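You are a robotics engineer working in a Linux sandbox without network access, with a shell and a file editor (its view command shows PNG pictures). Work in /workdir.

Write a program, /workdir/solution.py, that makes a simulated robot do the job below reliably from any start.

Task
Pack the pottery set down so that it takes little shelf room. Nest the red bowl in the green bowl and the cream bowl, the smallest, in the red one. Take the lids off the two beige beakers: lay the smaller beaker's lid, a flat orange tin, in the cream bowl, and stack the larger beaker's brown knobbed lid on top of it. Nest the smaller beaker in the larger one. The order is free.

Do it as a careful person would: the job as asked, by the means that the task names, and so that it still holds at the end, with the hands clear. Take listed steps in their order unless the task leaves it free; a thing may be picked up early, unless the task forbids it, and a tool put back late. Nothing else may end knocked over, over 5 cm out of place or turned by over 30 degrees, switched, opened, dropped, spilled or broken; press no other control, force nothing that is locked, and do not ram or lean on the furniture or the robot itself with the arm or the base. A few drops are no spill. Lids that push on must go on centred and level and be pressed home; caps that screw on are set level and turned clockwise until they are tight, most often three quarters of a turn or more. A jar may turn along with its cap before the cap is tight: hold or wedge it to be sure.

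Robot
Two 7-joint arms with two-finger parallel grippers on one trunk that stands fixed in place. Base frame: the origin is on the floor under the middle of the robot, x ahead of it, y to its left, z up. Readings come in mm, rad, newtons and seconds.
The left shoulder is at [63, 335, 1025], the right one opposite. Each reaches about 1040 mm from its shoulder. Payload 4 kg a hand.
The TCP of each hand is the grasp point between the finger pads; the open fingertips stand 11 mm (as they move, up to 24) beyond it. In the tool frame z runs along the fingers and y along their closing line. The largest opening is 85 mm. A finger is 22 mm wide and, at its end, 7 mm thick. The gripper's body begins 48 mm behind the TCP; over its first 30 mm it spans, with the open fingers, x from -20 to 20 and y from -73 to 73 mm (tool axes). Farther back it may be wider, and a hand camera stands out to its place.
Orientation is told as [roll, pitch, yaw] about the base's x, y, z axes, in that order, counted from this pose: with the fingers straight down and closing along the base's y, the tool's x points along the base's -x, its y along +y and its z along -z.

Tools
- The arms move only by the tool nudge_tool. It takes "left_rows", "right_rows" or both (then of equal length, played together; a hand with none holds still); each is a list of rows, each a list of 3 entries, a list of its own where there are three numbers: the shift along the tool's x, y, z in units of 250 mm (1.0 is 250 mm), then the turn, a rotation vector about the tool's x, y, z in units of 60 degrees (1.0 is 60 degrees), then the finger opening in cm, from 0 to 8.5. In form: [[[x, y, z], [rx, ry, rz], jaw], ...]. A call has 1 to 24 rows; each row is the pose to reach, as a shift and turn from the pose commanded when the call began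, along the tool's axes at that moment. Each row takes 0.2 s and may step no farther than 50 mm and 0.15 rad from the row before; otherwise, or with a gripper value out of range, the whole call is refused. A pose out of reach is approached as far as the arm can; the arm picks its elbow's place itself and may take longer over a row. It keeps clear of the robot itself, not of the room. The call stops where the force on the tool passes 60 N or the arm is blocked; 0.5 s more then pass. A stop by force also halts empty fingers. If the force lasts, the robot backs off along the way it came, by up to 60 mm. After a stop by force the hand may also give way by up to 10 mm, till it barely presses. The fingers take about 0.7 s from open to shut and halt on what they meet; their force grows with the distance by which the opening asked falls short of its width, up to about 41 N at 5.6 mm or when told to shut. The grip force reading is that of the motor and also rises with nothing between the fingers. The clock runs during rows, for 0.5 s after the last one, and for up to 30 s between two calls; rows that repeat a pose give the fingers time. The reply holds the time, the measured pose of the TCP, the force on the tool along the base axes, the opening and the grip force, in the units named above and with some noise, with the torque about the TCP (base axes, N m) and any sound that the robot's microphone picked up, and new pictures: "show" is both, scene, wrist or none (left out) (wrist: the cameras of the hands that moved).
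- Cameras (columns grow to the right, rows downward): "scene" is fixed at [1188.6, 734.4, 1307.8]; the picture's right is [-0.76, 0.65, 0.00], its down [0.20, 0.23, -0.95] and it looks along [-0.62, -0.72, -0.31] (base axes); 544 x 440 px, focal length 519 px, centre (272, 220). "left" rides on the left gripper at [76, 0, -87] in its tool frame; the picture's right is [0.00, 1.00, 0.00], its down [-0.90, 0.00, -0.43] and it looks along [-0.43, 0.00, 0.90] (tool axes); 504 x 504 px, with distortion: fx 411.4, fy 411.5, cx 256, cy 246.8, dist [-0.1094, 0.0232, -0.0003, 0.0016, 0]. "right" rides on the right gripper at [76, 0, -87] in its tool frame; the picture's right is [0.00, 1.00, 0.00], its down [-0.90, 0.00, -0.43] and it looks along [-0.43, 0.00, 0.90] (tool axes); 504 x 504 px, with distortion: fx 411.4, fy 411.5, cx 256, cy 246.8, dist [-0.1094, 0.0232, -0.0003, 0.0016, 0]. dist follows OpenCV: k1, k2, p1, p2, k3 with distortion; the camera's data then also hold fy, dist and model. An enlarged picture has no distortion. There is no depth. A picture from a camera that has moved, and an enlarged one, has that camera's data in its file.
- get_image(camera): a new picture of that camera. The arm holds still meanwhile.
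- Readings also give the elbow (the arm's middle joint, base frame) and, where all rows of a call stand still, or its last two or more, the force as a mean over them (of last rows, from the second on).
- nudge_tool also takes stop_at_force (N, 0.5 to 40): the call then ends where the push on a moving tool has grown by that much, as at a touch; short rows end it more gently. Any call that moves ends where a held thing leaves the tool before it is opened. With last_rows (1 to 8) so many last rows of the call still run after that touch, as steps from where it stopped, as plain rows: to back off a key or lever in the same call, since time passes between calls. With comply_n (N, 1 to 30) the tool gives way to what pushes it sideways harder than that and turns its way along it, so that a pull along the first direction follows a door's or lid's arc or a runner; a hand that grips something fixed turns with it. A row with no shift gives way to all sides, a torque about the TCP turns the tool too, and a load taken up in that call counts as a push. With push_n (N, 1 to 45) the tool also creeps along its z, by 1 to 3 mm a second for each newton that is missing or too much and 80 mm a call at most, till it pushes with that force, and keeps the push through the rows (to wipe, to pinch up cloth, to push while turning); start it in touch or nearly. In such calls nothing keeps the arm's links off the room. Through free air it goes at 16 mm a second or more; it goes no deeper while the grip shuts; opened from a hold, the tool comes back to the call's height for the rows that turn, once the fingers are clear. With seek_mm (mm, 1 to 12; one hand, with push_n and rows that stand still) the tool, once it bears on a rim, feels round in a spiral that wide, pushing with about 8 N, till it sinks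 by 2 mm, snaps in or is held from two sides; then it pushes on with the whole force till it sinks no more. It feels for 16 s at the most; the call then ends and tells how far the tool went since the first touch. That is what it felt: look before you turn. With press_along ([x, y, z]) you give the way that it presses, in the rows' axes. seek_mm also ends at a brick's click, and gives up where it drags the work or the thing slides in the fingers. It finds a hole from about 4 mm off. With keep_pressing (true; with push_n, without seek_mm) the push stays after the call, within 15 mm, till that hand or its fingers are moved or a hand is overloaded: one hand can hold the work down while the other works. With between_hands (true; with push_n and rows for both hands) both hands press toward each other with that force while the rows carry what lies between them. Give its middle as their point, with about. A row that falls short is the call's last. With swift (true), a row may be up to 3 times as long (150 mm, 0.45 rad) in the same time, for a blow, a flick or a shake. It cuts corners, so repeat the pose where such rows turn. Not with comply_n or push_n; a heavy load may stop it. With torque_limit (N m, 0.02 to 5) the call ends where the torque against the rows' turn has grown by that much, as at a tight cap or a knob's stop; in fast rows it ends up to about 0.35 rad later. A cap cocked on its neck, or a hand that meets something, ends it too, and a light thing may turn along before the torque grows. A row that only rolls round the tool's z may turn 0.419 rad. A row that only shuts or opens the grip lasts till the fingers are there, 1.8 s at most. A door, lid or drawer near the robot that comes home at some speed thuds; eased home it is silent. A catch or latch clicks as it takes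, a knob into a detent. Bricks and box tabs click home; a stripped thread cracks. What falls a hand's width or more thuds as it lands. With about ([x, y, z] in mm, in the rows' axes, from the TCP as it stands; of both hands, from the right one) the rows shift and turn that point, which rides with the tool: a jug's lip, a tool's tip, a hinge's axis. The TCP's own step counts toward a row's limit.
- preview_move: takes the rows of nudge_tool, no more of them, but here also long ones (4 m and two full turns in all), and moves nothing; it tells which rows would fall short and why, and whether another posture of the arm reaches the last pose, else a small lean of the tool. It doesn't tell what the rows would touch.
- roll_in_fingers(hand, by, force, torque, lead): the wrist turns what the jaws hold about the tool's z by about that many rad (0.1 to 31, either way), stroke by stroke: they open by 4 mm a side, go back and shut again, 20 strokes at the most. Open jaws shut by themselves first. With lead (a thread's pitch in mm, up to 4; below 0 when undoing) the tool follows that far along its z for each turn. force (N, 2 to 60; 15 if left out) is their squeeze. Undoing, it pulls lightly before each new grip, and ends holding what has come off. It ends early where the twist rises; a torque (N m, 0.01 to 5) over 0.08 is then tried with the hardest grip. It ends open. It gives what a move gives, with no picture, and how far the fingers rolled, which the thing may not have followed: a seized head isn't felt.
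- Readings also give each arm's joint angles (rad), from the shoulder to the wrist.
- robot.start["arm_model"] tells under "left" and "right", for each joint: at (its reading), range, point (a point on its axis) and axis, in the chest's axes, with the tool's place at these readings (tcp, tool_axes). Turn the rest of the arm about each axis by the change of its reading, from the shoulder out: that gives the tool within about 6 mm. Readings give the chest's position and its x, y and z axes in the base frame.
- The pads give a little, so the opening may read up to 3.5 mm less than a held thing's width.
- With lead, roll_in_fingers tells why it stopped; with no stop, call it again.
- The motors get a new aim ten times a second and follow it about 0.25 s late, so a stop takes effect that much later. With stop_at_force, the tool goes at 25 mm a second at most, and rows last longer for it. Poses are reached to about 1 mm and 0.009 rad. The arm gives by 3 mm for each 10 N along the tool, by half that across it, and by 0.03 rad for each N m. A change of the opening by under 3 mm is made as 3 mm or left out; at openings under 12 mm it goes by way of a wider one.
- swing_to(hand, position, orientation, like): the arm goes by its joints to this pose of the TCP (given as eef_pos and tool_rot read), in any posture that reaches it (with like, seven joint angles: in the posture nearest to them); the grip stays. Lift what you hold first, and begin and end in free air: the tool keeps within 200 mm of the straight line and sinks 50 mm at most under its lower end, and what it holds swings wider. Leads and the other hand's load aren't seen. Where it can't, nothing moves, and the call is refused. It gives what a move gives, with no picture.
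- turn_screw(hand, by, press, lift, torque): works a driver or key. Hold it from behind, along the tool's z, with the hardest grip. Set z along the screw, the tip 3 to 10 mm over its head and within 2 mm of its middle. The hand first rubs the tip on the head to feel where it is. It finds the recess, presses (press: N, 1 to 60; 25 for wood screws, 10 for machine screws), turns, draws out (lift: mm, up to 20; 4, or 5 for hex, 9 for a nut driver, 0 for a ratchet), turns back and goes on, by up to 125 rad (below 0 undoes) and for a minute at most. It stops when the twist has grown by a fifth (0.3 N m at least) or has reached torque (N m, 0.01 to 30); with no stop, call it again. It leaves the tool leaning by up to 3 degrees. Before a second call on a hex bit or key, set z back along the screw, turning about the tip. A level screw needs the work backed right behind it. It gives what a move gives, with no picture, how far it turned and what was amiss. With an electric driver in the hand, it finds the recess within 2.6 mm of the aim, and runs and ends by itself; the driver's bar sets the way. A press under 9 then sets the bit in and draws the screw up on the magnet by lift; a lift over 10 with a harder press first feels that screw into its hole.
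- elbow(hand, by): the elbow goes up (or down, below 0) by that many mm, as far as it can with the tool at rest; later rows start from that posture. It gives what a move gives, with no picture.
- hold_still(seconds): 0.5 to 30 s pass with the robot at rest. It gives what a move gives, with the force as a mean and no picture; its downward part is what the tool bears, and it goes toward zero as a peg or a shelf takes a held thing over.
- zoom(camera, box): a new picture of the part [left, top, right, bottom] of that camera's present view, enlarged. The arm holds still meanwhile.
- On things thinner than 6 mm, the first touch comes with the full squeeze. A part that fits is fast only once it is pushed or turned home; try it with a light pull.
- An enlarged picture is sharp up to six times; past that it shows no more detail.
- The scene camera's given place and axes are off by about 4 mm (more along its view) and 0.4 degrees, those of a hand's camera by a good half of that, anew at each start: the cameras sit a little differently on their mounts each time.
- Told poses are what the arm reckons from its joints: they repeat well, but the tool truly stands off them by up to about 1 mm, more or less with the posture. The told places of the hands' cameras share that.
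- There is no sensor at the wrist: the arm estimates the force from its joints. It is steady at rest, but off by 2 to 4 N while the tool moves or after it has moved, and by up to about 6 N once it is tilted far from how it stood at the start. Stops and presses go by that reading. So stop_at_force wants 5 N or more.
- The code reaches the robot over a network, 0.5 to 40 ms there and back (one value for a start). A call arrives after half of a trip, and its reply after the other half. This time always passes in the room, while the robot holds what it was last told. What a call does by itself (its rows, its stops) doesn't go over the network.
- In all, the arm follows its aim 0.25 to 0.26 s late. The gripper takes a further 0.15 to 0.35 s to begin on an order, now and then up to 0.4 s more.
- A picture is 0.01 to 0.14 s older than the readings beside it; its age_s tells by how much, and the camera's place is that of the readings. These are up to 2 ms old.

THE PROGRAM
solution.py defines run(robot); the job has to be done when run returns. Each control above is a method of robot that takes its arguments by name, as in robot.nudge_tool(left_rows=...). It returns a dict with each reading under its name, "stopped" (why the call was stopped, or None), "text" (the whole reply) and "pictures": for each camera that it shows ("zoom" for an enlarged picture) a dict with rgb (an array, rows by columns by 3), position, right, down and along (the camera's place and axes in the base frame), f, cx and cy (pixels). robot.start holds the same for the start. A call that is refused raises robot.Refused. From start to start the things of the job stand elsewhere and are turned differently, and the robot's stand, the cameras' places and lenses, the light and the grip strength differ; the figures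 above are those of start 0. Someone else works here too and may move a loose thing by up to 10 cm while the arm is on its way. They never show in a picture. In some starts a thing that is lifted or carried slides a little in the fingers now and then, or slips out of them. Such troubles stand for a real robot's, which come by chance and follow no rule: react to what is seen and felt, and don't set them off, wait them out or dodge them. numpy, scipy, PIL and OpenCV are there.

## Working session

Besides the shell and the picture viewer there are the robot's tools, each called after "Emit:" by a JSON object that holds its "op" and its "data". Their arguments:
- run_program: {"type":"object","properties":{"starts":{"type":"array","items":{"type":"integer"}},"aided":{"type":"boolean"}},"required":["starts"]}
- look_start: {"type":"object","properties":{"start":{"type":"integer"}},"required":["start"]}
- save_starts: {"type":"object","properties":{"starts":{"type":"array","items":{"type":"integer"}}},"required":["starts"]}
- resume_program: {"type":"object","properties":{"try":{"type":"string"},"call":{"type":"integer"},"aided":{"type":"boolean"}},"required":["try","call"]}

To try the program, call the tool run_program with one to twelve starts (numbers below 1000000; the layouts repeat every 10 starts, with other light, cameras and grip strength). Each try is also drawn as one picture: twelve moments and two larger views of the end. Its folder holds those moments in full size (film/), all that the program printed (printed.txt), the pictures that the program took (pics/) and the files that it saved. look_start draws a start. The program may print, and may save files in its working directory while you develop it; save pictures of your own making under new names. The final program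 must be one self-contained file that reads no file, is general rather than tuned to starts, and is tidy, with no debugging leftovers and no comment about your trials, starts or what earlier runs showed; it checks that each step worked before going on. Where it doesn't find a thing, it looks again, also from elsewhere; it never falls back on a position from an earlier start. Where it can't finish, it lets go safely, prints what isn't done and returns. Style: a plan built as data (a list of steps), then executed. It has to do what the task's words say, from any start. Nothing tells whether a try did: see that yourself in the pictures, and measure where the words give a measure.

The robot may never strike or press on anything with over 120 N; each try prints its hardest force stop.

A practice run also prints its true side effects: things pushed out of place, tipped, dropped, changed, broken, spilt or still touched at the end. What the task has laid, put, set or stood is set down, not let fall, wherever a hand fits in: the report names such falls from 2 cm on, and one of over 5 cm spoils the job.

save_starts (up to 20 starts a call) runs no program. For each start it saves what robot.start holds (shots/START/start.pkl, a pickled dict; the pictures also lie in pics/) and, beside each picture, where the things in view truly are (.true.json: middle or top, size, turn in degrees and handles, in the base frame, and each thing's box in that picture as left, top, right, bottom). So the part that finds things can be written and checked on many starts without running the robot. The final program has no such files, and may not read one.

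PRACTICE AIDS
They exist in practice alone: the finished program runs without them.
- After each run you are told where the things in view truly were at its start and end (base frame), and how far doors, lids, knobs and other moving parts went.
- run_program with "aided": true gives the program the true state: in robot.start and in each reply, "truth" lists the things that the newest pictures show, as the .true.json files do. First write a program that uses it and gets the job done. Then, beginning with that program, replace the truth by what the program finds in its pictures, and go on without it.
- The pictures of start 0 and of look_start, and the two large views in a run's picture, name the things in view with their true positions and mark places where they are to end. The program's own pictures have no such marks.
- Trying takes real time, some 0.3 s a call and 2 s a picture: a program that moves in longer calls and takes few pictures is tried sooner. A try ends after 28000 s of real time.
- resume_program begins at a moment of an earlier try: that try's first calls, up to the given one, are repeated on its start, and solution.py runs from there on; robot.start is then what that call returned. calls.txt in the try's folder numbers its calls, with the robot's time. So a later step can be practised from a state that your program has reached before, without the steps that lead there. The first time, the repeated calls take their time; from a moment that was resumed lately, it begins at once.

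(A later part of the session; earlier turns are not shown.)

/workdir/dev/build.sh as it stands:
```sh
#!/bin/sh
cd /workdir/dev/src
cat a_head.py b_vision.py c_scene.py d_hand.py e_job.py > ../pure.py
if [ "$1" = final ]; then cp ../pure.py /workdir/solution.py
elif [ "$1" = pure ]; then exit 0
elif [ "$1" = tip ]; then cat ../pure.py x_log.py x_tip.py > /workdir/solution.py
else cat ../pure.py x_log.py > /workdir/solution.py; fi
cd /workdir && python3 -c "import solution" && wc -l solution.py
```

```bash
cd /workdir/dev; cat src/c_scene.py src/d_hand.py
```

```text
# ----------------------------------------------------------------------------------------------
# What stands where
# ----------------------------------------------------------------------------------------------

def near(foot, reach, levels, step=3):
    """Foot places within reach of this one in plan, at these heights over it."""
    offsets = np.arange(-reach, reach + 1, step)
    return foot + lattice(offsets, offsets, levels)


def search(view, name, levels):
    """Sighting of a piece anywhere in the picture, its foot at about one of the levels."""
    middle = view.origin + view.axes[2] * (levels[0] - view.origin[2]) / view.axes[2, 2]
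    feet = near(middle * [1, 1, 0], 420, levels, step=5)
    sighting = find_standing(view, name, feet[np.hypot(feet[:, 0], feet[:, 1]) < REACH])
    if sighting and sighting.merit > 0.7 and levels[0] - 18 < sighting.place.foot[2] < levels[-1] + 15:
        return sighting
    return None


def is_borne_out(views, name, place):
    """Whether most of the views that take in the rim of a piece show it about there."""
    shape, guesses = SHAPES[name], Place(near(place.foot, 9, (-8, 0, 8)), place.axis)
    shown = [rim_scores(view, LOOKS[name], guesses).max() > 0.45
             for view in views if view.share(place.at(shape.height), shape.radius) > 0.6]
    return np.mean(shown or 1) > 0.5


def table_level(views):
    """Height of the table, from how large the bowls look; None if none shows whole."""
    levels = views[0].origin[2] + np.arange(-800, -300, 20)
    sightings = (search(view, name, levels) for view in views for name in ("green", "red", "cream"))
    whole = [sighting.place.foot[2] for sighting in sightings if sighting and sighting.merit > 0.85]
    return float(np.median(whole)) if whole else None


def resting_axes(name):
    return slanted(*lattice(TIPS[name], np.arange(0, 360, 15)).T)


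class Scene:
    """The places of the pieces that stand, kept up from the pictures."""

    def __init__(self):
        self.table = None
        self.places = {}
        self.homes = []         # where pieces have stood: the table lies between, and is clear there

    def pile(self, name):
        """The pieces that stand in one pile with this one, itself included, from the lowest up."""
        foot = self.places[name].foot
        names = [n for n, place in self.places.items() if apart(place.foot, foot) < 28]
        return sorted(names, key=lambda n: self.places[n].foot[2] - SHAPES[n].radius / 2)

    def above(self, name):
        pile = self.pile(name)
        return pile[pile.index(name) + 1:]

    def posts(self, skip=()):
        """The pieces as upright cylinders (x, y, top, radius)."""
        posts = []
        for name, place in self.places.items():
            if name not in skip:
                sag = math.sin(math.radians(place.tilt))
                posts += [(*(place.at(z) + r * sag * UP), r) for r, z in SHAPES[name].outline]
        return np.reshape(posts, (-1, 4))

    def top(self, name):
        return self.places[name].at(SHAPES[name].height)

    def seat(self, step):
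        """Where the step's piece is to end. What bears it can lie no lower than its own seat."""
        foot = self.places[step.onto].foot
        levels = [self.seat(other).foot[2] for other in PLAN if other.piece == step.onto and self.is_done(other)]
        return Place(np.r_[foot[:2], max([foot[2], *levels]) + SEATS[step.piece, step.onto]])

    def is_done(self, step):
        if not {step.piece, step.onto} <= set(self.places):
            return False
        place, seat = self.places[step.piece], self.seat(step).foot
        return apart(place.foot, seat) < 14 and -10 < place.foot[2] - seat[2] < step.slack and place.tilt < 16

    def over_table(self, point):
        hull = cv2.convexHull(np.float32(self.homes))
        return cv2.pointPolygonTest(hull, (float(point[0]), float(point[1])), True) > -15

    def room(self, name, point):
        """How far from a point in plan the nearest of the other pieces is."""
        posts = self.posts([name])
        return np.min(np.linalg.norm(posts[:, :2] - point[:2], axis=1) - posts[:, 3], initial=1e3)

    def free_spots(self, name, here):
        """Places on the table, between where the pieces have stood, with room for this piece; the nearest first."""
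        spots = []
        for part, (a, b) in itertools.product((0, 1, 0.5, 0.25, 0.75), itertools.combinations(self.homes, 2)):
            spot = np.array([*(a + part * (b - a)), self.table])
            if self.room(name, spot) > SHAPES[name].radius + 35 and all(apart(spot, other) > 50 for other in spots):
                spots.append(spot)
        return [Place(spot) for spot in sorted(spots, key=lambda spot: apart(spot, here))]

    def note(self, name, place):
        self.places[name] = place
        if all(apart(place.foot, home) > 30 for home in self.homes):
            self.homes.append(place.foot[:2].copy())

    def levels(self, name):
        return self.table + np.arange(0, SHAPES[name].highest + 1, 12)

    def bearer(self, views, piece, place, onto):
        """Where in plan `onto` is if it bears the piece there: if hidden by its height, else by its rim."""
        seat = SEATS[piece, onto]
        foot = place.foot - seat * UP
        if seat >= SHAPES[onto].height:
            return foot[:2] if -19 < foot[2] - self.table < (15 if onto in BEAKERS.values() else 45) else None
        sightings = []
        feet = near(foot, 15, (6, 0, -6, -12, -18))
        for view in map(copy.deepcopy, views):
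            view.hide_rings(place, SHAPES[piece].outline[-1:], 0)
            sightings.append(find_standing(view, onto, feet[feet[:, 2] > self.table - 8], covered=True))
        best = best_of(sightings)
        return best.place.foot[:2] if best and best.merit > 0.45 else None

    def resting_place(self, views, name, sighting):
        """Where on its line of sight a piece stands; from afar its size tells the height only roughly."""
        level = sighting.place.foot[2] - self.table
        if name == "lid" and level > 35:
            packed = sighting.at_level(self.table + sum(SEATS[step.piece, step.onto] for step in PLAN[:4]))
            if self.bearer(views, "tin", Place(packed.foot - SEATS["lid", "tin"] * UP), "cream") is not None:
                return packed
        if name in BEAKERS and level > SEATS[name, BEAKERS[name]] - 19:
            return sighting.at_level(self.table + SEATS[name, BEAKERS[name]])
        return sighting.at_level(self.table) if level < 3 else sighting.place

    def locate(self, views, name):
        """The place of an uncovered piece, standing or tipped over; None if it does not show."""
        sightings = list(filter(None, (search(view, name, self.levels(name)) for view in views)))
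        sighting = best_of(sighting for sighting in sightings if is_borne_out(views, name, sighting.place))
        if name in TIPS and (not sighting or sighting.place.tilt > 6):
            middles = near([550, 0, self.table], 700, (LYING,), step=7)
            tipped = find_tipped(views, name, middles[np.hypot(*middles.T[:2]) < REACH], resting_axes(name))
            if tipped and tipped.is_tipped:
                return tipped
        sighting = sighting or best_of(sightings)
        return sighting and self.resting_place(views, name, sighting)

    def find_all(self, views):
        """{name: place}, each pile from its top down. A covered piece is taken to sit in its seat."""
        found, bearers = {}, {}
        for name in ("lid", "tin", "cream", "red", "green", "small", "large"):
            place = found.get(name) or self.locate(views, name)
            if place is None:
                continue
            found[name] = place
            for onto in [below for above, below in SEATS if above == name and below not in found]:
                spot = self.bearer(views, name, found[name], onto)
                if spot is not None:
                    found[onto], bearers[name] = Place(np.r_[spot, found[name].foot[2] - SEATS[name, onto]]), onto
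                    break
        for name in reversed(bearers.values()):
            below = bearers.get(name)
            found[name].foot[2] = found[below].foot[2] + SEATS[name, below] if below else self.table
        return found

    def read_survey(self, views):
        """Find all pieces anew; a place that was known more exactly is kept if it still holds."""
        self.table = self.table or table_level(views)
        if self.table is None:
            return
        found = self.find_all(views)
        unmoved = {name for name, old in self.places.items() if name in found and not old.is_tipped
                   and apart(old.foot, found[name].foot) < 10 and abs(old.foot[2] - found[name].foot[2]) < 12}
        unmoved |= {name for name in self.places if name not in found and unmoved & set(self.above(name))}
        self.places = {name: self.places[name] for name in unmoved}
        for name in set(found) - unmoved:
            self.note(name, found[name])

    def update(self, view, name):
        """Find a piece again in a close picture; what bears it has moved along. Tell whether it showed."""
        if self.places[name].is_tipped and name in TIPS:
            return self.update_tipped(view, name)
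        old, pile = self.places[name].foot, self.pile(name)
        whole = view.share(self.top(name), SHAPES[name].radius) > 0.65
        sighting = find_standing(view, name, near(old, 15, (-12, -6, 0, 6, 12) if whole else (0,)))
        if not sighting or sighting.match < 0.75:
            wider = find_standing(view, name, near(old, 124, (0,), step=4))
            sighting = best_of([sighting, wider if wider and wider.merit > 0.45 else None])
        if sighting is None:
            return False
        shift = sighting.place.foot - old
        if norm(shift) > 8 and abs(shift[2]) < 15:
            for other in pile:
                self.note(other, Place(self.places[other].foot + shift * [1, 1, 0], self.places[other].axis))
        self.note(name, sighting.place)
        if whole and pile == [name] and SHAPES[name].grip == "rim" and norm(shift) < 8 and sighting.match > 0.9:
            self.refine_table(sighting.place.foot[2])
        return True

    def update_tipped(self, view, name):
        """A piece that shows only in part is taken to be still where it was."""
        sighting = fit_tipped(view, name, self.places[name])
        if sighting.is_plain:
            self.note(name, sighting.place)
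        return sighting.match > 0.4

    def refine_table(self, level):
        """Take in the level at which a lone piece was seen to stand."""
        if abs(level - self.table) < 12:
            self.table += (level - self.table) / 2
            for name in set(self.places) & {"green", "large"}:
                self.places[name].foot[2] = self.table

    def is_gone(self, view, name):
        """Whether the picture plainly shows that the rim of a piece is not where it was."""
        seen = view.share(self.top(name), SHAPES[name].radius)
        score = rim_scores(view, LOOKS[name], Place(near(self.places[name].foot, 9, (0,)))).max()
        return seen >= 0.2 and of_seen_part(score, seen) < 0.3


# ----------------------------------------------------------------------------------------------
# One arm
# ----------------------------------------------------------------------------------------------

class Hand:
    """Moves one arm along poses (TCP, tool axes) of the base frame."""
    TOUCH = 7               # N

    def __init__(self, robot, name):
        self.robot, self.name, self.reading = robot, name, robot.start
        self.jaw = 85.0
        self.holding = None     # name of the held piece
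        self.held = None        # its place in the tool frame
        self.gripped = None     # the same, as it was when the fingers shut
        self.camera_offset = self.colour_cast = None
        self.last_look = None   # (view, pose)
        model = robot.start["arm_model"][name]
        chest = np.array(robot.start["chest axes"]).T
        points = np.array(model["point"]) @ chest.T + robot.start["chest position"]
        self.shoulder = points[1]
        self.span = norm(points[3] - points[1]) + norm(points[5] - points[3]) - 11
        self.wrist = norm(np.subtract(model["tcp"], model["point"][5]))
        self.wrist_limit = math.degrees(model["range"][5][1]) - 5
        self.side = 1 if name == "left" else -1

    @property
    def pose(self):
        axes = Rotation.from_euler("xyz", self.reading[self.name + "_tool_rot"]).as_matrix()
        return np.array(self.reading[self.name + "_eef_pos"]), axes @ FINGERS_DOWN

    @property
    def width(self):
        return self.reading[self.name + "_grip_width"]

    @property
    def is_wound(self):
        """Whether upper arm, forearm or hand have rolled far from the plain posture."""
        return any(np.abs(self.reading[self.name + "_joint angles"][2::2]) > (1.0, 2.0, 3.0))

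    @property
    def swing(self):
        """How far the held piece has swung since the fingers shut on it."""
        return angle(self.held.axis, self.gripped.axis)

    def toward(self, point):
        return bearing(np.asarray(point) - self.shoulder)

    def heading(self, tcp, axes):
        """Bearing of the tool's x, counted so that it never jumps within the wrist's range."""
        return self.toward(tcp) + wrap(bearing(axes[:, 0]) - self.toward(tcp))

    def can_roll(self, tcp, axes):
        return abs(self.heading(tcp, axes) - self.toward(tcp)) <= 135

    def spare_reach(self, tcp, axes):
        """How much farther the wrist could go; below 0 the pose is out of reach."""
        arm = tcp - self.wrist * axes[:, 2] - self.shoulder
        bend = angle(arm, axes[:, 2])
        slack = math.degrees(math.acos(min(1.0, norm(arm) / (self.span + 11))))
        return min(self.span - norm(arm), norm(arm) - 300,
                   5 * (self.wrist_limit - bend + 1.1 * slack))

    def eased(self, tcp, axes):
        """The pose, with the tool leaning outward as far as it takes to reach it."""
        across = np.cross(tcp - self.shoulder, UP)
        for lean in range(0, 60, 2):
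            leaning = turn(across, lean) @ axes
            if self.spare_reach(tcp, leaning) >= 0:
                return tcp, leaning
        return tcp, axes

    def _call(self, control, **arguments):
        try:
            self.reading = control(**arguments)
        except self.robot.Refused as refusal:
            raise Trouble(f"the {self.name} arm refused: {refusal}") from refusal
        return self.reading["stopped"]

    def _nudge(self, rows, **options):
        stopped = self._call(self.robot.nudge_tool, **{self.name + "_rows": rows}, **options)
        if self.holding and ("left the tool" in (stopped or "") or self.width < 1.5):
            label, self.holding = SHAPES[self.holding].label, None
            raise Trouble(f"the {label} slipped out of the fingers")
        return stopped

    def follow(self, poses, pace=40.0, feel=False):
        """Go through the poses at `pace` mm a row. With `feel`, stop at a touch and return True."""
        track = [self.pose, *poses]
        spins = [Rotation.from_matrix(a[1].T @ b[1]).as_rotvec() for a, b in zip(track, track[1:])]
        costs = [max(norm(b[0] - a[0]) / pace, norm(spin) / 0.12, 1e-6)
                 for a, b, spin in zip(track, track[1:], spins)]
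        marks = np.r_[0, np.cumsum(costs)]
        aims = []
        for mark in np.linspace(0, marks[-1], math.ceil(marks[-1]) + 1)[1:]:
            k = min(np.searchsorted(marks, mark), len(costs)) - 1
            part = (mark - marks[k]) / costs[k]
            aims.append((track[k][0] + part * (track[k + 1][0] - track[k][0]),
                         track[k][1] @ Rotation.from_rotvec(part * spins[k]).as_matrix()))
        options = {"stop_at_force": self.TOUCH} if feel else {}
        aims += aims[-1:] * int(pace // 20)         # time to come to rest
        for first in range(0, len(aims), 24):
            tcp, axes = self.pose
            batch = aims[first:first + 24]
            rows = [[(axes.T @ (p - tcp) / 250).tolist(),
                     (Rotation.from_matrix(axes.T @ a).as_rotvec(degrees=True) / 60).tolist(),
                     self.jaw / 10] for p, a in batch]
            stopped = self._nudge(rows, **options)
            tcp, axes = self.pose
            short, twist = norm(tcp - batch[-1][0]), Rotation.from_matrix(axes.T @ batch[-1][1]).magnitude()
            if feel and (stopped or 4 < short < 15):
                return True
            if stopped or short > 10 or twist > 0.06:
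                raise Trouble(f"the {self.name} hand did not get there ({stopped or 'out of reach'})")
        return False

    def shift(self, by, pace=20.0, feel=False):
        tcp, axes = self.pose
        return self.follow([self.eased(tcp + by, axes)], pace, feel)

    def set_jaw(self, opening):
        self.jaw = float(np.clip(opening, 0, 85))
        self._nudge([[[0, 0, 0], [0, 0, 0], self.jaw / 10]] * 3)
        return self.width

    def let_go(self, opening):
        self.holding = None
        self.set_jaw(opening)

    def unwind(self):
        """Go up into free air as well as the joints allow, and swing into the plain elbow-up posture."""
        for _ in range(math.ceil((self.shoulder[2] + 100 - self.pose[0][2]) / 50)):
            tcp, axes = self.pose
            with contextlib.suppress(Trouble):
                self.follow([(tcp + 50 * UP, turn(np.cross(UP, axes[:, 2]), angle(axes[:, 2], -UP) / 8) @ axes)])
        angles = Rotation.from_matrix(pitched(30) @ FINGERS_DOWN).as_euler("xyz")
        self._call(self.robot.swing_to, hand=self.name, position=(self.shoulder + [400, 0, 230]).tolist(),
                   orientation=angles.tolist(), like=[0.0, 0.2, 0.0, 1.2, 0.0, 1.2, 0.0])

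    def hold(self, name, place):
        self.holding = name
        self.held = self.gripped = place.seen_from(self.pose)

    def held_place(self, pose=None):
        return self.held.carried_by(pose or self.pose)

    def discs(self, pose):
        if self.holding:
            return discs_of(pose, self.width, SHAPES[self.holding], self.held_place(pose))
        return discs_of(pose, self.jaw)

    def look(self):
        """A view from this hand, with the fingers and their piece blanked out; the hold is measured anew."""
        picture, pose = self.robot.get_image(camera=self.name)["pictures"][self.name], self.pose
        if self.camera_offset is None:
            self.camera_offset = camera_offset(View(picture), pose)
            self.colour_cast = colour_cast(View(picture, pose[1] @ self.camera_offset), pose)
        view = View(picture, pose[1] @ self.camera_offset, self.colour_cast)
        view.hide_fingers(pose, self.width)
        if self.holding:
            sighting = find_held(view, self.holding, pose, self.gripped.carried_by(pose), self.held_place())
            if sighting:
                self.held = sighting.place.seen_from(pose)
            view.hide_rings(self.held_place(), SHAPES[self.holding].outline, 2)
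        self.last_look = view, pose
        return view

    def would_see(self, pose, points):
        """The share of the points that the camera would see from a pose, past fingers and piece."""
        view, (tcp, axes) = self.last_look
        return view.read(tcp + (points[None] - pose[0]) @ pose[1] @ axes.T)[1].mean()


# ----------------------------------------------------------------------------------------------
# Grips, clearance and routes
# ----------------------------------------------------------------------------------------------

@dataclass
class Grip:
    """The TCP and the tool's axes against an upright piece's foot, the fingers leaning along x."""
    offset: np.ndarray
    axes: np.ndarray
    cost: float = 0.0

    def pose(self, place, yaw):
        spin = turn_onto(UP, place.axis) @ turn(UP, yaw)
        return place.foot + spin @ self.offset, spin @ self.axes


def make_grip(offset, axes, cost=0.0):
    back = turn(UP, -bearing(axes[:, 2]))
    return Grip(back @ offset, back @ axes, cost)


def grips_for(shape, max_pitch):
    """The ways to take a piece; a leaning hand reaches farther and grips with its lower corner."""
    for pitch in np.arange(5 if shape.grip == "pinch" else 0, max_pitch + 1, 5):
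        pad = np.array([-min(7, pitch / 4), 0, fingertip(shape.width)])
        if shape.grip == "pinch":
            axes = pitched(pitch)
            yield make_grip((shape.height - shape.depth) * UP - axes @ pad, axes, pitch / 10)
            continue
        (knee, knee_height), (rim, height) = shape.outline[-2:]
        wall = pitched(math.degrees(math.atan2(rim - knee, height - knee_height)))
        spot = np.array([shape.width / 2 - rim, 0, height]) + shape.depth * wall[:, 2]
        for roll in (90, -90):
            axes = wall @ turn(UP, roll) @ turn([0, 1, 0], pitch)
            yield make_grip(spot - axes @ pad, axes, pitch / 10)


def lying_grips():
    """The ways to take the smaller beaker when it lies on its side: across its belly, or from end to end."""
    for height, pitch, roll in itertools.product((36, 22, 50), range(45, 140, 15), (0, 180)):
        axes = pitched(pitch) @ turn(UP, roll)
        yield make_grip(height * UP - 6 * axes[:, 2], axes, abs(pitch - 65) / 30 + roll / 90 + abs(height - 36) / 4)
    for roll in (90, -90):
        axes = pitched(90) @ turn(UP, roll)
        yield make_grip(35 * UP - 24 * axes[:, 2], axes, 4)


def hand_balls(opening):
    """The hand as balls (x, y, z, radius) in the tool frame; the first two are the fingertips."""
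    tip, half = fingertip(opening), opening / 2
    pairs = [(half + 5, tip - 10, 10), (half + 7, tip - 28, 12), (half + 18, tip - 48, 16),
             (half / 2 + 36, -60, 18)]
    balls = [(0, s * y, z, r) for y, z, r in pairs for s in (1, -1)]
    balls += [(0, 0, -80, 34), (0, 0, -125, 42), (-38, 0, -105, 20), (86, 0, -101, 23),
              (62, 25, -155, 26), (62, -25, -155, 26)]
    return np.array(balls + [(0, 0, -z, 48) for z in (185, 245, 305)], float)


def discs_of(pose, opening, shape=None, place=None):
    """Hand and held piece as level discs (x, y, lowest z, radius)."""
    tcp, axes = pose
    balls = hand_balls(opening)
    discs = np.c_[tcp + balls[:, :3] @ axes.T, balls[:, 3]]
    discs[:, 2] -= balls[:, 3]
    if shape is None:
        return discs
    sag = math.sin(math.radians(place.tilt))
    rings = list(shape.outline)
    rings += [((a[0] + b[0]) / 2, (a[1] + b[1]) / 2) for a, b in zip(rings, rings[1:])]
    return np.vstack([discs, [(*(place.at(z) - r * sag * UP), r) for r, z in rings]])


def lowest_tip(pose, opening):
    """Height of the lowest corner of the fingers."""
    return discs_of(pose, opening)[:2, 2].min() - 3.3 * abs(pose[1][2, 0])


def overlap(discs, posts, margin):
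    """How far the discs must rise to clear the posts (x, y, top, radius) within margin of them."""
    if not len(posts):
        return -1e3
    gap = np.linalg.norm(discs[:, None, :2] - posts[None, :, :2], axis=2)
    near = gap < discs[:, None, 3] + posts[None, :, 3] + margin
    return float(np.where(near, posts[None, :, 2] - discs[:, None, 2], -1e3).max())


def blend(hand, start, end, part):
    """Tool axes part of the way from one pose to another, turning about the vertical."""
    swing = hand.heading(*end) - hand.heading(*start)
    first = turn(UP, part * swing) @ start[1]
    last = turn(UP, (part - 1) * swing) @ end[1]
    rest = Rotation.from_matrix(first.T @ last).as_rotvec()
    return first @ Rotation.from_rotvec(part * rest).as_matrix()
```

```bash
cd /workdir/dev; cat src/e_job.py
```

```text
# ----------------------------------------------------------------------------------------------
# Choosing routes, hands and grips
# ----------------------------------------------------------------------------------------------

def route(scene, hand, goal, via):
    """(poses, length) from here to the goal; a piece is carried as low as what stands near allows."""
    start = hand.pose
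    corners = np.array([start[0][:2], *via, goal[0][:2]])
    marks = np.r_[0, np.cumsum(np.linalg.norm(np.diff(corners, axis=0), axis=1) + 1e-6)]
    swing = abs(hand.heading(*goal) - hand.heading(*start))
    parts = np.linspace(0, 1, 2 + int(marks[-1] / 15 + swing / 8 + 8 * norm(goal[1][:, 2] - start[1][:, 2])))
    floor = (scene.table or 0) + (25 if hand.holding else 150)
    least = 0 if hand.holding else min(start[0][2], goal[0][2])
    posts, poses = scene.posts(), []
    for part in parts:
        plan = [np.interp(part * marks[-1], marks, corners[:, k]) for k in (0, 1)]
        pose = np.array([*plan, 0.0]), blend(hand, start, goal, part)
        discs = hand.discs(pose)
        pose[0][2] = max(least, floor - discs[:, 2].min(), overlap(discs, posts, 22) + 10)
        poses.append(pose)
    heights = np.array([pose[0][2] for pose in poses])
    heights[0], heights[-1] = max(heights[0], start[0][2]), max(heights[-1], goal[0][2])
    ramp = np.abs(parts[:, None] - parts[None, :]) * marks[-1] * 0.8
    for pose, height in zip(poses, (heights[None, :] - ramp).max(axis=1)):
        pose[0][2] = height
    return poses, marks[-1]


def best_route(scene, hand, goal):
    """Poses to the goal or, with a piece, to the lowest free height over it; round things rather than over."""
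    start, vias = hand.pose[0], [()]
    if hand.holding and apart(start, goal[0]) > 120:
        across = unit(np.cross(goal[0] - start, UP))
        carried = hand.held_place().foot - start
        for part, aside in itertools.product((0.3, 0.5, 0.7), (-120, -80, -40, 40, 80, 120)):
            via = start + part * (goal[0] - start) + aside * across
            if scene.over_table(via + carried):
                vias.append((via[:2],))
    routes = [route(scene, hand, goal, via) for via in vias]
    poses, _ = min(routes, key=lambda r: np.mean([tcp[2] for tcp, _ in r[0]]) + 0.12 * r[1])
    rise = [(start + part * (poses[0][0] - start), poses[0][1]) for part in (0.33, 0.67)]
    return [hand.eased(*pose) for pose in rise + poses + ([] if hand.holding else [goal])]


def free_yaws(scene, hand, grip, name, place, opening, skip, rise):
    """{yaw: cost} of the ways round a piece from which the hand reaches it freely."""
    posts, yaws = scene.posts(skip), {}
    for aside in range(-180, 180, 10) if place.is_tipped else range(-100, 101, 10):
        yaw = hand.toward(place.foot) + aside
        tcp, axes = grip.pose(place, yaw)
        spare = min(hand.spare_reach(tcp + rise * UP, axes), hand.spare_reach(tcp - 40 * axes[:, 2], axes) + 10)
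        if spare < (-20 if hand.holding else 0) or not hand.can_roll(tcp, axes):
            continue
        discs = np.vstack([discs_of((tcp - back * axes[:, 2], axes), opening) for back in (0, 45)])
        if overlap(discs, posts, 3) < 0 and discs[:, 2].min() > scene.table + 3:
            tight = sum(overlap(discs, posts, margin) > -8 for margin in (10, 20, 35))
            awkward = 3 * (1 + axes[2, 2] + abs(axes[2, 1])) if place.is_tipped else abs(aside) / 40
            yaws[yaw] = awkward + 2 * tight + max(0, 20 - spare) / 10
    if name == "small" and not place.is_tipped:     # the beakers are not quite round: leave room to turn
        return {yaw: cost + 4 * sum(all(abs(yaw + by - other) > 1 for other in yaws) for by in (-20, 20))
                for yaw, cost in yaws.items()}
    return yaws


def yaws_to_take(scene, hand, grip, name, place=None):
    """Free yaws for taking a piece from where it is, or from another place."""
    skip = [name] if place else scene.pile(name)
    return free_yaws(scene, hand, grip, name, place or scene.places[name], SHAPES[name].opening, skip, 15)


def yaws_to_put(scene, hand, grip, name, place, onto=None):
    skip = [name] + (scene.pile(onto) if onto else [])
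    rise = np.clip(scene.top(onto)[2] - place.foot[2] + 10, 10, 60) if onto else 10
    return free_yaws(scene, hand, grip, name, place, SHAPES[name].width + (25 if place.is_tipped else 16), skip, rise)


@dataclass
class Way:
    """How a piece is taken."""
    cost: float
    hand: Hand
    grip: Grip
    yaw: float


def best_way(scene, hands, name, target, step=None, start=None, tried=(), side=None):
    """The best way to take a piece such that it can be put on the target, unlike those tried before.

    A bowl with a known flatter side is taken square on one, so that it does not turn as the fingers shut.
    """
    lying = name == "small" and (start or scene.places[name]).is_tipped
    grips = lying_grips() if lying else grips_for(SHAPES[name], step.max_pitch if step else 60)
    ways = []
    for hand, grip in itertools.product(hands, grips):
        take = yaws_to_take(scene, hand, grip, name, start)
        put = take and yaws_to_put(scene, hand, grip, name, target, step and step.onto)
        for yaw, cost in take.items() if put else ():
            cost += min(put.values()) + grip.cost
            cost += sum(2 if lying and np.allclose(way.grip.axes, grip.axes) else 1
                        for way in tried if way.hand is hand and abs(wrap(way.yaw - yaw)) < 25)
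            if side is not None:
                cost += abs(wrap(yaw + bearing(grip.axes[:, 1]) - side, BOWL_SIDE)) / 3
            ways.append(Way(cost, hand, grip, yaw))
    return min(ways, key=lambda way: way.cost, default=None)


def best_halt(scene, hands, name, halts, step, tried):
    """(halt, way) to the best of these (halt, next place); None if none can be reached and left."""
    options = []
    for halt, target in halts:
        way = best_way(scene, hands, name, halt, tried=tried)
        onward = way and (best_way(scene, hands, name, target, step, halt) if target else way)
        if onward:
            distance = apart(scene.places[name].foot, halt.foot) + apart(halt.foot, (target or halt).foot)
            options.append((way.cost + 2 * onward.cost + distance / 150, halt, way))
    return min(options, key=lambda option: option[0])[1:] if options else None


def plan_halt(scene, hands, name, step, tried):
    """(halt, way) to stand a piece on the table, or None; with a step, such that it can be done from there.

    A tipped piece that cannot be stood up as it lies is first laid down another way round.
    """
    place, half = scene.places[name], SHAPES[name].height / 2
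    spots = scene.free_spots(name, place.foot)
    choice = best_halt(scene, hands, name, [(spot, step and scene.seat(step)) for spot in spots[:10]], step, tried)
    if not choice and place.is_tipped:
        level = place.at(half)[2] - scene.table
        halts = [(Place(spot.at(level) - half * axis, axis), spot)
                 for spot in spots[:4] for axis in slanted(place.tilt, [-130, -80, 80, 130])]
        choice = best_halt(scene, hands, name, halts, None, tried)
    return choice


def plan_push(scene, hands, name):
    """(hand, pose, shift) with which the shut fingers push a hemmed-in piece to where it has more room."""
    place, radius = scene.places[name], SHAPES[name].radius
    middle, level = place.at(SHAPES[name].height / 2), scene.table + (32 if place.is_tipped else 22)
    posts, others, options = scene.posts(), scene.posts([name]), []
    for way, behind in itertools.product(spokes(UP, 24), (20, 30, 40)):
        goal = middle + 70 * way
        if not scene.over_table(goal) or scene.room(name, middle + 25 * way) < min(scene.room(name, middle), 60):
            continue
        tip, shift = np.r_[(middle - (radius + behind) * way)[:2], level], (behind + 60) * way
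        cost = norm(goal[:2]) / 2 + behind / 2 - min(scene.room(name, goal), 110)
        for hand, pitch, aside in itertools.product(hands, range(15, 70, 10), range(-60, 61, 20)):
            axes = pitched(pitch, hand.toward(middle) + aside)
            path = [(tip - fingertip(0) * axes[:, 2] + by, axes) for by in (-50 * axes[:, 2], 0, shift / 2, shift)]
            if min(hand.spare_reach(*pose) for pose in path) > 0:
                discs = [discs_of(pose, 0) for pose in path]
                if overlap(np.vstack(discs[:2]), posts, 3) < 0 and overlap(np.vstack(discs), others, 5) < 0:
                    options.append((cost + abs(aside) / 4, hand, path[1], shift))
    if not options:
        raise Trouble(f"there is no way to get at the {SHAPES[name].label}")
    return min(options, key=lambda option: option[0])[1:]


def level_grip(hand):
    """The grip as it now is, turned so that the held piece is upright."""
    axes = turn_onto(hand.held_place().axis, UP) @ hand.pose[1]
    return make_grip(-axes @ hand.held.foot, axes)


def side_of_bowl(hand, axes):
    """The way that a flatter side of the held bowl faces; on a corner the jaws stay farther open."""
    return bearing(axes[:, 1]) + (BOWL_SIDE / 2 if hand.width > 6.2 else 0)


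def put_pose(hand, place, heading):
    """The pose that puts the held piece in a place, the closing line at that bearing round its axis."""
    grip = level_grip(hand)
    return grip.pose(place, heading - bearing(grip.axes[:, 1]))


def peek_pose(scene, hand, name, heading, distance):
    """A pose beside the named piece, at about that heading, from which the camera sees it past the held one."""
    top, posts = scene.top(name), scene.posts()
    rim = top + SHAPES[name].radius * spokes(UP, 24)
    options = []
    for twist, way in itertools.product((0, -30, 30, -60, 60, -90, 90), spokes(UP, 18)):
        foot = top + distance * (way + UP / 7)
        pose = put_pose(hand, Place(foot), heading + twist)
        if twist == 0 or hand.can_roll(*pose):
            worth = min(hand.would_see(pose, rim), 0.6) + 2 * scene.over_table(foot)
            cost = (abs(twist) / 400 + apart(pose[0], hand.pose[0]) / 1200 + max(-hand.spare_reach(*pose), 0) / 200
                    + max(overlap(hand.discs(pose), posts, 22) + 10, 0) / 150)
            options.append((cost - worth, pose))
    return min(options, key=lambda option: option[0])[1]


def lookout(hands, point):
    """(hand, pose) that looks down on a point from close by, as steeply as it can."""
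    hand = min(hands, key=lambda hand: apart(hand.shoulder, point))
    for pitch in range(25, 66, 5):
        axes = pitched(pitch, hand.toward(point))
        tcp = point - axes @ [-25, 0, 165]
        if hand.spare_reach(tcp, axes) >= 0:
            break
    return hand, (tcp, axes)


def high_lookouts(hands, ahead, pitch, asides):
    return [(hand, (hand.shoulder + [ahead, aside * hand.side, 255], pitched(pitch)))
            for hand in hands for aside in asides]


# ----------------------------------------------------------------------------------------------
# The job
# ----------------------------------------------------------------------------------------------

class Packer:
    """Carries out the steps of the plan."""
    ROUNDS = 24             # steps, repeats included

    def __init__(self, robot):
        self.hands = [Hand(robot, "left"), Hand(robot, "right")]
        self.scene = Scene()
        self.tried = {name: [] for name in SHAPES}      # the ways in which each piece was approached
        self.sides = {}         # the way that a flatter side of a bowl is thought to face

    # ---- moving about ----

    def travel(self, hand, goal):
        for other in self.hands:
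            if other is not hand:
                self.park(other)
        if not hand.holding:
            if hand.is_wound and hand.pose[0][2] > hand.shoulder[2] + 140:
                hand.unwind()
            goal = goal[0] + max(0, overlap(hand.discs(goal), self.scene.posts(), 15) + 10) * UP, goal[1]
        hand.follow(best_route(self.scene, hand, goal), 30 if hand.holding else 45)

    def park(self, hand):
        spot = hand.shoulder + [380, 150 * hand.side, 155]
        if norm(hand.pose[0] - spot) > 20:
            hand.follow(best_route(self.scene, hand, (spot, pitched(5))), 45)

    # ---- looking ----

    def survey(self):
        """Find all pieces from high up; for what is missing, look again from close by and from elsewhere."""
        scene, views = self.scene, []
        spots = {name: scene.top(name) for name in scene.places}

        def tipped():
            return [name for name, place in scene.places.items() if place.is_tipped]

        def close_lookouts():
            spots.update({name: scene.top(name) for name in scene.places})
            wanted = tipped()
            if len(scene.places) < len(SHAPES):     # it may have been there before, or be inside another
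                wanted += [name for name in spots
                           if name not in scene.places or (SHAPES[name].grip == "rim" and not scene.above(name))]
            return [lookout(self.hands, spots[name]) for name in wanted]

        for stage, lookouts in enumerate((lambda: high_lookouts(self.hands, 520, 36, (120, -170)), close_lookouts,
                                          lambda: high_lookouts(self.hands, 600, 48, (280, -20, -300)))):
            for hand, pose in lookouts():
                hand.jaw = 85
                with contextlib.suppress(Trouble):      # a view from short of the lookout serves too
                    self.travel(hand, pose)
                views.append(hand.look())
            scene.read_survey(views)
            if len(scene.places) == len(SHAPES) and (stage > 0 or not tipped()):
                return

    def watch(self, hand):
        """A view from a hand that carries a piece, which has to be still well in its fingers."""
        view = hand.look()
        if hand.swing > 22:
            raise Trouble(f"the {SHAPES[hand.holding].label} has swung in the fingers")
        return view

    def find_again(self, view, name):
        if not self.scene.update(view, name):
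            raise Trouble(f"the {SHAPES[name].label} is not where it was")

    def check(self, view, step):
        """Measure how the piece of a step sits, and that what is to bear it is there."""
        self.find_again(view, step.piece)
        spot = self.scene.bearer([view], step.piece, self.scene.places[step.piece], step.onto)
        if spot is None:
            raise Trouble(f"the {SHAPES[step.onto].label} does not show under the {SHAPES[step.piece].label}")
        if SHAPES[step.onto].grip == "rim":
            self.scene.note(step.onto, Place(np.r_[spot, self.scene.places[step.onto].foot[2]]))

    def inspect(self, step):
        hand, pose = lookout(self.hands, self.scene.top(step.piece))
        hand.jaw = 85
        self.travel(hand, pose)
        self.check(hand.look(), step)

    # ---- taking ----

    def take(self, way, name):
        """Grip a piece and lift it a little, watching on the way in that it stays where it is."""
        scene, hand, shape = self.scene, way.hand, SHAPES[name]
        self.tried[name].append(way)
        lying = name == "small" and scene.places[name].is_tipped
        hand.jaw = 85 if lying else shape.opening
        for back, leeway in ((110, 18), (40, 8), (0, 6)):
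            place = scene.places[name]
            tcp, axes = way.grip.pose(place, way.yaw)
            if shape.grip == "rim" and scene.pile(name)[:-1]:       # keep clear of the rim below
                gap = lowest_tip((tcp, axes), shape.width) - scene.top(scene.pile(name)[-2])[2]
                tcp = tcp + np.clip(3 - gap, 0, 6) * UP
            pose = tcp - back * axes[:, 2], axes
            if back > 50:
                self.travel(hand, pose)
            elif back:
                hand.follow([pose])
            elif hand.follow([(tcp - 35 * axes[:, 2], axes), pose], 10, feel=True):
                raise Trouble(f"the fingers met something at the {shape.label}")
            if not scene.update(hand.look(), name) and back > (50 if place.is_tipped else 0):
                raise Trouble(f"the {shape.label} is not where it was")
            if apart(scene.top(name), place.at(shape.height)) > leeway:
                raise Trouble(f"the {shape.label} has moved")
        width = hand.set_jaw(0)
        if name == "small" and not lying:
            width = self.find_narrow_side(way, width)
        if not max(shape.width - 6, 1.5) < width < shape.width + (20 if lying else 11):
            raise Trouble(f"missed the {shape.label} (the jaws read {width:.0f} mm)")
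        del scene.places[name]
        hand.hold(name, place)
        hand.shift(14 * UP, 10)
        if not lying:
            hand.look()

    def find_narrow_side(self, way, width):
        """Grip the smaller beaker anew, turned a little, until the pads lie on its narrow sides."""
        hand, place = way.hand, Place(self.scene.places["small"].foot)
        free = yaws_to_take(self.scene, hand, way.grip, "small")

        def regrip(yaw):
            hand.set_jaw(SHAPES["small"].opening)
            hand.follow([way.grip.pose(place, yaw)], 10)
            return hand.set_jaw(0)

        tried = {way.yaw: width}
        for yaw in (way.yaw + 20, way.yaw - 20):
            if width > 57.5 and any(abs(yaw - other) < 6 for other in free):
                tried[yaw] = width = regrip(yaw)
        best = min(tried, key=tried.get)
        return width if width < tried[best] + 0.5 else regrip(best)

    # ---- putting ----

    def best_heading(self, hand, place, onto=None):
        """Bearing of the closing line at which to put the held piece down; bowls go in side on side."""
        name, grip = hand.holding, level_grip(hand)
        yaws = yaws_to_put(self.scene, hand, grip, name, place, onto)
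        if not yaws:
            raise Trouble(f"the hand cannot put the {SHAPES[name].label} there as it holds it")
        for yaw in yaws:
            if onto in self.sides and SHAPES[name].grip == "rim":
                off = yaw + side_of_bowl(hand, grip.axes) - self.sides[onto]
                yaws[yaw] += abs(wrap(off, BOWL_SIDE)) / 3
            if onto and apart(hand.held_place().foot, place.foot) < 28:
                yaws[yaw] += abs(wrap(yaw - bearing(hand.pose[1][:, 2]))) / 25
        return min(yaws, key=yaws.get) + bearing(grip.axes[:, 1])

    def bring(self, hand, step):
        """Carry the held piece over its seat, looking at the seat on the way; return the heading."""
        scene = self.scene
        heading = self.best_heading(hand, scene.seat(step), step.onto)
        if apart(hand.held_place().foot, scene.seat(step).foot) < 28:
            if abs(wrap(heading - bearing(hand.pose[1][:, 1]))) < 40:
                return heading
        for distance in (85, 120, 170):
            planned = scene.seat(step)
            self.travel(hand, peek_pose(scene, hand, step.onto, heading, distance))
            found = scene.update(self.watch(hand), step.onto)
            if found and apart(scene.seat(step).foot, planned.foot) < 15:
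                self.travel(hand, put_pose(hand, scene.seat(step), heading))
                self.watch(hand)
                return heading
            heading = self.best_heading(hand, scene.seat(step), step.onto)
        raise Trouble(f"the {SHAPES[step.onto].label} is not where it was")

    def lower(self, hand, step, heading):
        """Let the held piece down into its seat, by feel, as far as there is room for the fingers."""
        scene = self.scene
        vessel = [name for name in scene.pile(step.onto) if SHAPES[name].grip == "rim"][-1:]
        for twist in step.twists:
            seat = scene.seat(step)
            tcp, axes = put_pose(hand, seat, heading + twist)
            short = max(scene.top(step.onto)[2] + step.finger_gap - lowest_tip((tcp, axes), hand.width), -3)
            heights = np.linspace(hand.pose[0][2], tcp[2] + short, 5)
            poses = [hand.eased(np.r_[tcp[:2], z], axes) for z in heights]
            hand.follow(poses[:1], 10)
            hand.follow(poses[1:], 5, feel=True)
            view = hand.look()
            if any(scene.is_gone(view, name) for name in vessel):
                raise Trouble(f"the {SHAPES[step.onto].label} is not where it was")
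            place = hand.held_place()
            if apart(place.foot, seat.foot) < 10 and place.foot[2] < seat.foot[2] + short + 12 and place.tilt < 12:
                return
            hand.shift(8 * UP, 5)
        raise Trouble(f"the {SHAPES[step.piece].label} does not go into its seat")

    def release(self, hand, place, opening):
        """Open, draw the hand back and return its view of the piece."""
        self.scene.note(hand.holding, place)
        hand.let_go(opening)
        along = hand.pose[1][:, 2]
        hand.shift(22 * unit(UP - along), 8)
        hand.jaw = 85
        hand.shift(15 * UP - 75 * along, 30)
        return hand.look()

    def put(self, hand, step):
        self.lower(hand, step, self.bring(hand, step))
        if SHAPES[step.piece].grip == "rim":
            self.sides[step.piece] = side_of_bowl(hand, hand.pose[1])
        room = 6 if step.finger_gap < 0 else 14
        self.check(self.release(hand, self.scene.seat(step), hand.width + room), step)

    def set_down(self, hand, spot):
        """Put the held piece on the table."""
        name, (tcp, axes) = hand.holding, put_pose(hand, spot, self.best_heading(hand, spot))
        self.travel(hand, (tcp, axes))
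        hand.look()
        tcp = tcp + spot.foot - hand.held_place((tcp, axes)).foot
        hand.follow([hand.eased(tcp + 25 * UP, axes)], 20)
        hand.follow([(tcp - 4 * UP, axes)], 5, feel=True)
        self.find_again(self.release(hand, spot, hand.width + 25), name)

    def push(self, name):
        hand, (tcp, axes), shift = plan_push(self.scene, self.hands, name)
        hand.jaw = 0
        self.travel(hand, (tcp - 70 * axes[:, 2], axes))
        if not hand.follow([(tcp, axes)], 10, feel=True):
            hand.follow([(tcp + shift, axes)], 10, feel=True)
            hand.shift(-12 * unit(shift))
        self.start_afresh()

    # ---- steps ----

    def advance(self, step):
        """Do the step or, where that cannot be done in one go, the next move toward it."""
        scene = self.scene
        blocking = [name for name in scene.above(step.piece) + scene.above(step.onto) if name != step.piece]
        direct = not blocking and not scene.places[step.piece].is_tipped
        way = direct and best_way(scene, self.hands, step.piece, scene.seat(step), step,
                                  tried=self.tried[step.piece], side=self.sides.get(step.piece))
        if way:
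            stuck = step.onto in scene.pile(step.piece) and SHAPES[step.piece].grip == "rim"
            self.take(way, step.piece)
            if stuck:       # it stayed high, so its corners lay on the sides of the other
                self.sides[step.onto] = side_of_bowl(way.hand, way.hand.pose[1]) + BOWL_SIDE / 2
                way.hand.shift(16 * UP, 10)
            self.put(way.hand, step)
        else:
            name = scene.pile(blocking[0])[-1] if blocking else step.piece
            spot, way = plan_halt(scene, self.hands, name, None if blocking else step, self.tried[name]) or (None, None)
            if way:
                self.take(way, name)
                self.set_down(way.hand, spot)
            else:
                self.push(name)

    def unload(self, hand):
        """Stand the held piece on a free spot or, failing that, let it down where it is."""
        name, here = hand.holding, hand.held_place().foot
        for spot in self.scene.free_spots(name, here):
            if yaws_to_put(self.scene, hand, level_grip(hand), name, spot):
                with contextlib.suppress(Trouble):
                    self.set_down(hand, spot)
                break
        if hand.holding:
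            if not hand.shift((self.scene.table - hand.held_place().foot[2] - 10) * UP, 5, feel=True):
                raise Trouble(f"there is no room to put the {SHAPES[name].label} down")
            self.release(hand, hand.held_place(), hand.width + 25)

    def free_hands(self):
        """Empty the hands, draw low ones back and unwind the arms."""
        for hand in self.hands:
            if hand.holding:
                self.unload(hand)
            elif self.scene.table and hand.pose[0][2] < self.scene.table + 170:
                if hand.jaw < hand.width - 1:
                    hand.let_go(hand.width + 10)
                with contextlib.suppress(Trouble):
                    hand.shift(25 * UP - 30 * hand.pose[1][:, 2])
            if hand.is_wound:
                hand.unwind()

    def start_afresh(self):
        """Empty the hands and find out how things stand."""
        scene = self.scene
        self.free_hands()
        known = dict(scene.places)
        self.survey()
        for step in PLAN:
            if {step.piece, step.onto} <= set(scene.places) and scene.places[step.piece] is not known.get(step.piece):
                if step.onto in scene.pile(step.piece) and not scene.above(step.piece):
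                    self.inspect(step)

    def next_step(self):
        """The first step that is not done, whose pieces are in sight and whose base is in its place."""
        undone = [step for step in PLAN if not self.scene.is_done(step)]
        return next((step for step in undone if {step.piece, step.onto} <= set(self.scene.places)
                     and all(step.onto != other.piece for other in undone)), None)

    def work(self):
        for hand in self.hands:
            hand.unwind()
        unsure = True
        for _ in range(self.ROUNDS):
            try:
                if unsure:
                    self.start_afresh()
                if self.next_step():
                    unsure = False
                    self.advance(self.next_step())
                    continue
                for step in PLAN:
                    if self.scene.is_done(step) and not self.scene.above(step.piece):
                        self.inspect(step)
                if all(map(self.scene.is_done, PLAN)) or (unsure and not self.next_step()):
                    return
                unsure = not self.next_step()
            except Trouble as trouble:
                print(f"Looking again: {trouble}.")
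                unsure = True

    def finish(self):
        """Leave nothing in the hands and take them clear."""
        self.free_hands()
        for hand in self.hands:
            self.park(hand)


def run(robot):
    packer = Packer(robot)
    for part in (packer.work, packer.finish):
        try:
            part()
        except Trouble as trouble:
            print(f"Stopped: {trouble}.")
    undone = [str(step) for step in PLAN if not packer.scene.is_done(step)]
    print("Not done: " + "; ".join(undone) + "." if undone else "The set is packed.")
```

```bash
cd /workdir/dev; cat src/x_log.py; cat ed.py; cat sh.py; cat mv.py; ls /workdir/runs | tail -5
```

```text
import pickle, traceback
LOG = []; TRUTH = {}; MOVES = []
import io, builtins
OUT = io.StringIO()
def print(*a, **k): builtins.print(*a, **k, file=OUT)
def tkey(t):
    n = t['name']; m = max(t['size'])
    if n.startswith('tin of'): return 'tin'
    if 'teapot lid' in n: return 'lid'
    if 'beaker' in n: return 'large' if m > 85 else 'small'
    if 'bowl' in n: return 'green' if m > 125 else 'red' if m > 115 else 'cream'
    return n
def _i(v): return ','.join(str(int(round(x))) for x in v)
def _err(n, p):
    return p.at(SHAPES[n].height/2) - TRUTH[n]['centre'] if n in LOG[-1]['now'] else np.zeros(3)
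_look = Hand.look
def look(self):
    before = self.holding and self.held_place()
    view = _look(self); rep = self.robot.last
    now = {tkey(t): t for t in rep.get('truth', []) if 'size' in t}; TRUTH.update(now)
    pic = dict(rep['pictures'][self.name]); pic['rgb'] = cv2.imencode('.png', pic['rgb'])[1]
    import sys
    LOG.append(dict(kind=sys._getframe(1).f_code.co_name, hand=self.name, pic=pic, now=now, truth=dict(TRUTH), pose=self.pose, width=self.width, holding=self.holding, off=self.pose[1] @ self.camera_offset,
                    held=self.holding and (self.held.foot, self.held.axis), gripped=self.holding and (self.gripped.foot, self.gripped.axis), table=P[0].scene.table,
                    places={k: (v.foot.copy(), v.axis.copy()) for k, v in P[0].scene.places.items()}, t=self.reading.get('time_s')))
    if self.holding:
        p = self.held_place(); e = _err(self.holding, p); d = p.foot - before.foot
        if norm(d) < 1e-6: print(f' #{len(LOG)-1} held {self.holding} NOT FOUND')
        elif (norm(e) > 6 and norm(d) > 2) or norm(d) > 15: print(f' #{len(LOG)-1} held {self.holding} d {_i(d)} tilt {p.tilt:.0f} err {_i(e)} w {self.width}')
    return view
Hand.look = look
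_update = Scene.update
def update(self, view, name):
    old = self.places[name]; ok = _update(self, view, name); p = self.places[name]; e = _err(name, p)
    sh = view.share(old.at(SHAPES[name].height), SHAPES[name].radius)
    if LOG[-1]['kind'] == 'bring' and sh < 0.3: print(f' #{len(LOG)-1} peek share {sh:.2f}')
    if not ok: print(f' #{len(LOG)-1} {LOG[-1]["kind"]} {name} NOT FOUND')
    elif norm(e) > 4.5 or norm(p.foot-old.foot) > 14 or p.tilt > 8: print(f' #{len(LOG)-1} {LOG[-1]["kind"]} {name} d {_i(p.foot-old.foot)} tilt {p.tilt:.0f} err {_i(e)}')
    return ok
Scene.update = update
_survey = Scene.read_survey
def read_survey(self, views):
    _survey(self, views)
    bad = {n: _i(p.at(SHAPES[n].height/2) - TRUTH[n]['centre']) for n, p in self.places.items() if n in TRUTH and norm(p.at(SHAPES[n].height/2) - TRUTH[n]['centre']) > 7}
    if bad or len(self.places) < 7 or abs(self.table-850) > 4: print(f' #{len(LOG)-1} survey table {self.table} missing {set(SHAPES)-set(self.places)} bad {bad}')
Scene.read_survey = read_survey
_check = Packer.check
def check(self, view, step):
    _check(self, view, step); d = self.scene.places[step.piece].foot - self.scene.seat(step).foot
    if not self.scene.is_done(step) or norm(d) > 5: print(f' #{len(LOG)-1} check {step.piece} {_i(d)} done {self.scene.is_done(step)}')
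Packer.check = check
_take = Packer.take
def take(self, way, name):
    print(f'{name}:{way.hand.name[0]}{way.grip.cost*10:.0f}', end=' '); _take(self, way, name)
Packer.take = take
P = []; _init = Packer.__init__
class Proxy:
    def __init__(self, r): self.r = r
    def __getattr__(self, k): return getattr(self.r, k)
    def nudge_tool(self, **kw):
        r = self.r.nudge_tool(**kw); h = 'left' if 'left_rows' in kw else 'right'
        import sys
        fr = sys._getframe(3); who = []
        while fr and len(who) < 4: who.append(fr.f_code.co_name); fr = fr.f_back
        MOVES.append(dict(n=len(LOG), who='<'.join(who), hand=h, kw=kw, **{k.replace(h + '_', ''): v for k, v in r.items() if k not in ('pictures', 'truth') and not k.startswith('left' if h == 'right' else 'right')})); return r
    def get_image(self, **kw):
        self.last = self.r.get_image(**kw); return self.last
def init(self, robot): _init(self, Proxy(robot)); P.append(self)
Packer.__init__ = init
_run = run
def run(robot):
    try: _run(robot)
    except Exception: print(traceback.format_exc()[-500:])
    pickle.dump(LOG, open('log.pkl', 'wb')); pickle.dump(MOVES, open('moves.pkl', 'wb'))

    text = OUT.getvalue(); open('all.txt', 'w').write(text)
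    builtins.print(text if len(text) < 900 else text[:600] + ' ... ' + text[-250:])
def sub(p,*pairs):
    s=open('/workdir/dev/src/'+p).read()
    for a,b in pairs:
        if isinstance(a,tuple):
            i=s.index(a[0]); j=s.index(a[1],i); s=s[:i]+b+s[j:]
        else:
            assert s.count(a)==1,(p,a,s.count(a)); s=s.replace(a,b)
    open('/workdir/dev/src/'+p,'w').write(s)
"""python3 sh.py run idx idx ... -> /tmp/m.png : logged pictures with believed places drawn"""
import sys, pickle, cv2, numpy as np
sys.path.insert(0,'/workdir')
import pure as S
def load(run):
    L=pickle.load(open(f'/workdir/runs/{run}/log.pkl','rb')); c={}
    for e in L:
        if e['hand'] not in c:
            pic=dict(e['pic']); pic['rgb']=cv2.imdecode(pic['rgb'],1); c[e['hand']]=S.colour_cast(S.View(pic,e['off']),e['pose'])
        e['cast']=c[e['hand']]
    return L
def view(e):
    pic=dict(e['pic']); pic['rgb']=cv2.imdecode(pic['rgb'],1)
    v=S.View(pic,e['off'],e['cast']); v.hide_fingers(e['pose'],e['width'])
    if e['holding']: v.hide_rings(S.Place(*e['held']).carried_by(e['pose']),S.SHAPES[e['holding']].outline,2)
    return v,pic['rgb']
def scene(e):
    s=S.Scene(); s.table=e['table']
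    for k,(f,a) in e['places'].items(): s.note(k,S.Place(f,a))
    return s
def ring(im,v,p,n,col):
    for ed in S.LOOKS[n].edges[:1]:
        for q in v.pixels(p.at(ed.height)+ed.radius*S.spokes(p.axis,40)): cv2.circle(im,(int(round(q[0])),int(round(q[1]))),1,col,-1)
def draw(e,i=''):
    v,rgb=view(e); im=np.ascontiguousarray(rgb[...,::-1])
    for k,(f,a) in e['places'].items(): ring(im,v,S.Place(f,a),k,(255,0,255))
    if e['holding']: ring(im,v,S.Place(*e['held']).carried_by(e['pose']),e['holding'],(255,255,0))
    cv2.putText(im,f"{i} {e['kind']} {e['hand'][0]} {e['holding'] or ''} t={e['t']}",(5,20),0,0.6,(0,0,255),2)
    return im
def mont(ims,cols=3,size=420):
    ims=[cv2.resize(i,(size,size),interpolation=cv2.INTER_AREA) for i in ims]
    while len(ims)%cols: ims.append(np.zeros_like(ims[0]))
    cv2.imwrite('/tmp/m.png',np.vstack([np.hstack(ims[k:k+cols]) for k in range(0,len(ims),cols)]))
if __name__=='__main__':
    L=load(sys.argv[1]); idx=list(map(int,sys.argv[2:]))
    mont([draw(L[i],i) for i in idx],min(3,len(idx)),420 if len(idx)>2 else 504)
    for i in idx:
        e=L[i]; print(i,e['kind'],np.round(e['pose'][0]),{k:[round(x) for x in t['centre']] for k,t in e['now'].items() if k in S.SHAPES})
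"""python3 mv.py run n0 n1: moves between pictures n0..n1"""
import sys,pickle,numpy as np
M=pickle.load(open(f'/workdir/runs/{sys.argv[1]}/moves.pkl','rb')); a,b=int(sys.argv[2]),int(sys.argv[3])
for m in M:
    if a<=m['n']<=b:
        print(m['n'],m['time_s'],m['hand'][0],m['who'],len(m['kw'][m['hand']+'_rows']),np.round(m['eef_pos']),np.round(m['tool_rot'],2),'F',np.round(m['force']),'w',m['grip_width'],m['stopped'] or '', np.round(m['joint angles'],2) if len(sys.argv)>4 else '')
        if len(sys.argv)>5: print('    ',m['text'][:300])
030_start173
030_start174
030_start176
030_start177
030_start179
```

```bash
cd /workdir/dev; sed -i 's/return sighting.match > 0.4$/return sighting.match > 0.48/' src/c_scene.py; grep -n "0.48" src/c_scene.py; sed -i "s/== 'bring' and sh/== 'watch' and sh/" src/x_log.py; sed -i "s/'bring'/'watch'/g" ev.py; ./build.sh tip
```

```text
203:        return sighting.match > 0.48
1738 solution.py
```

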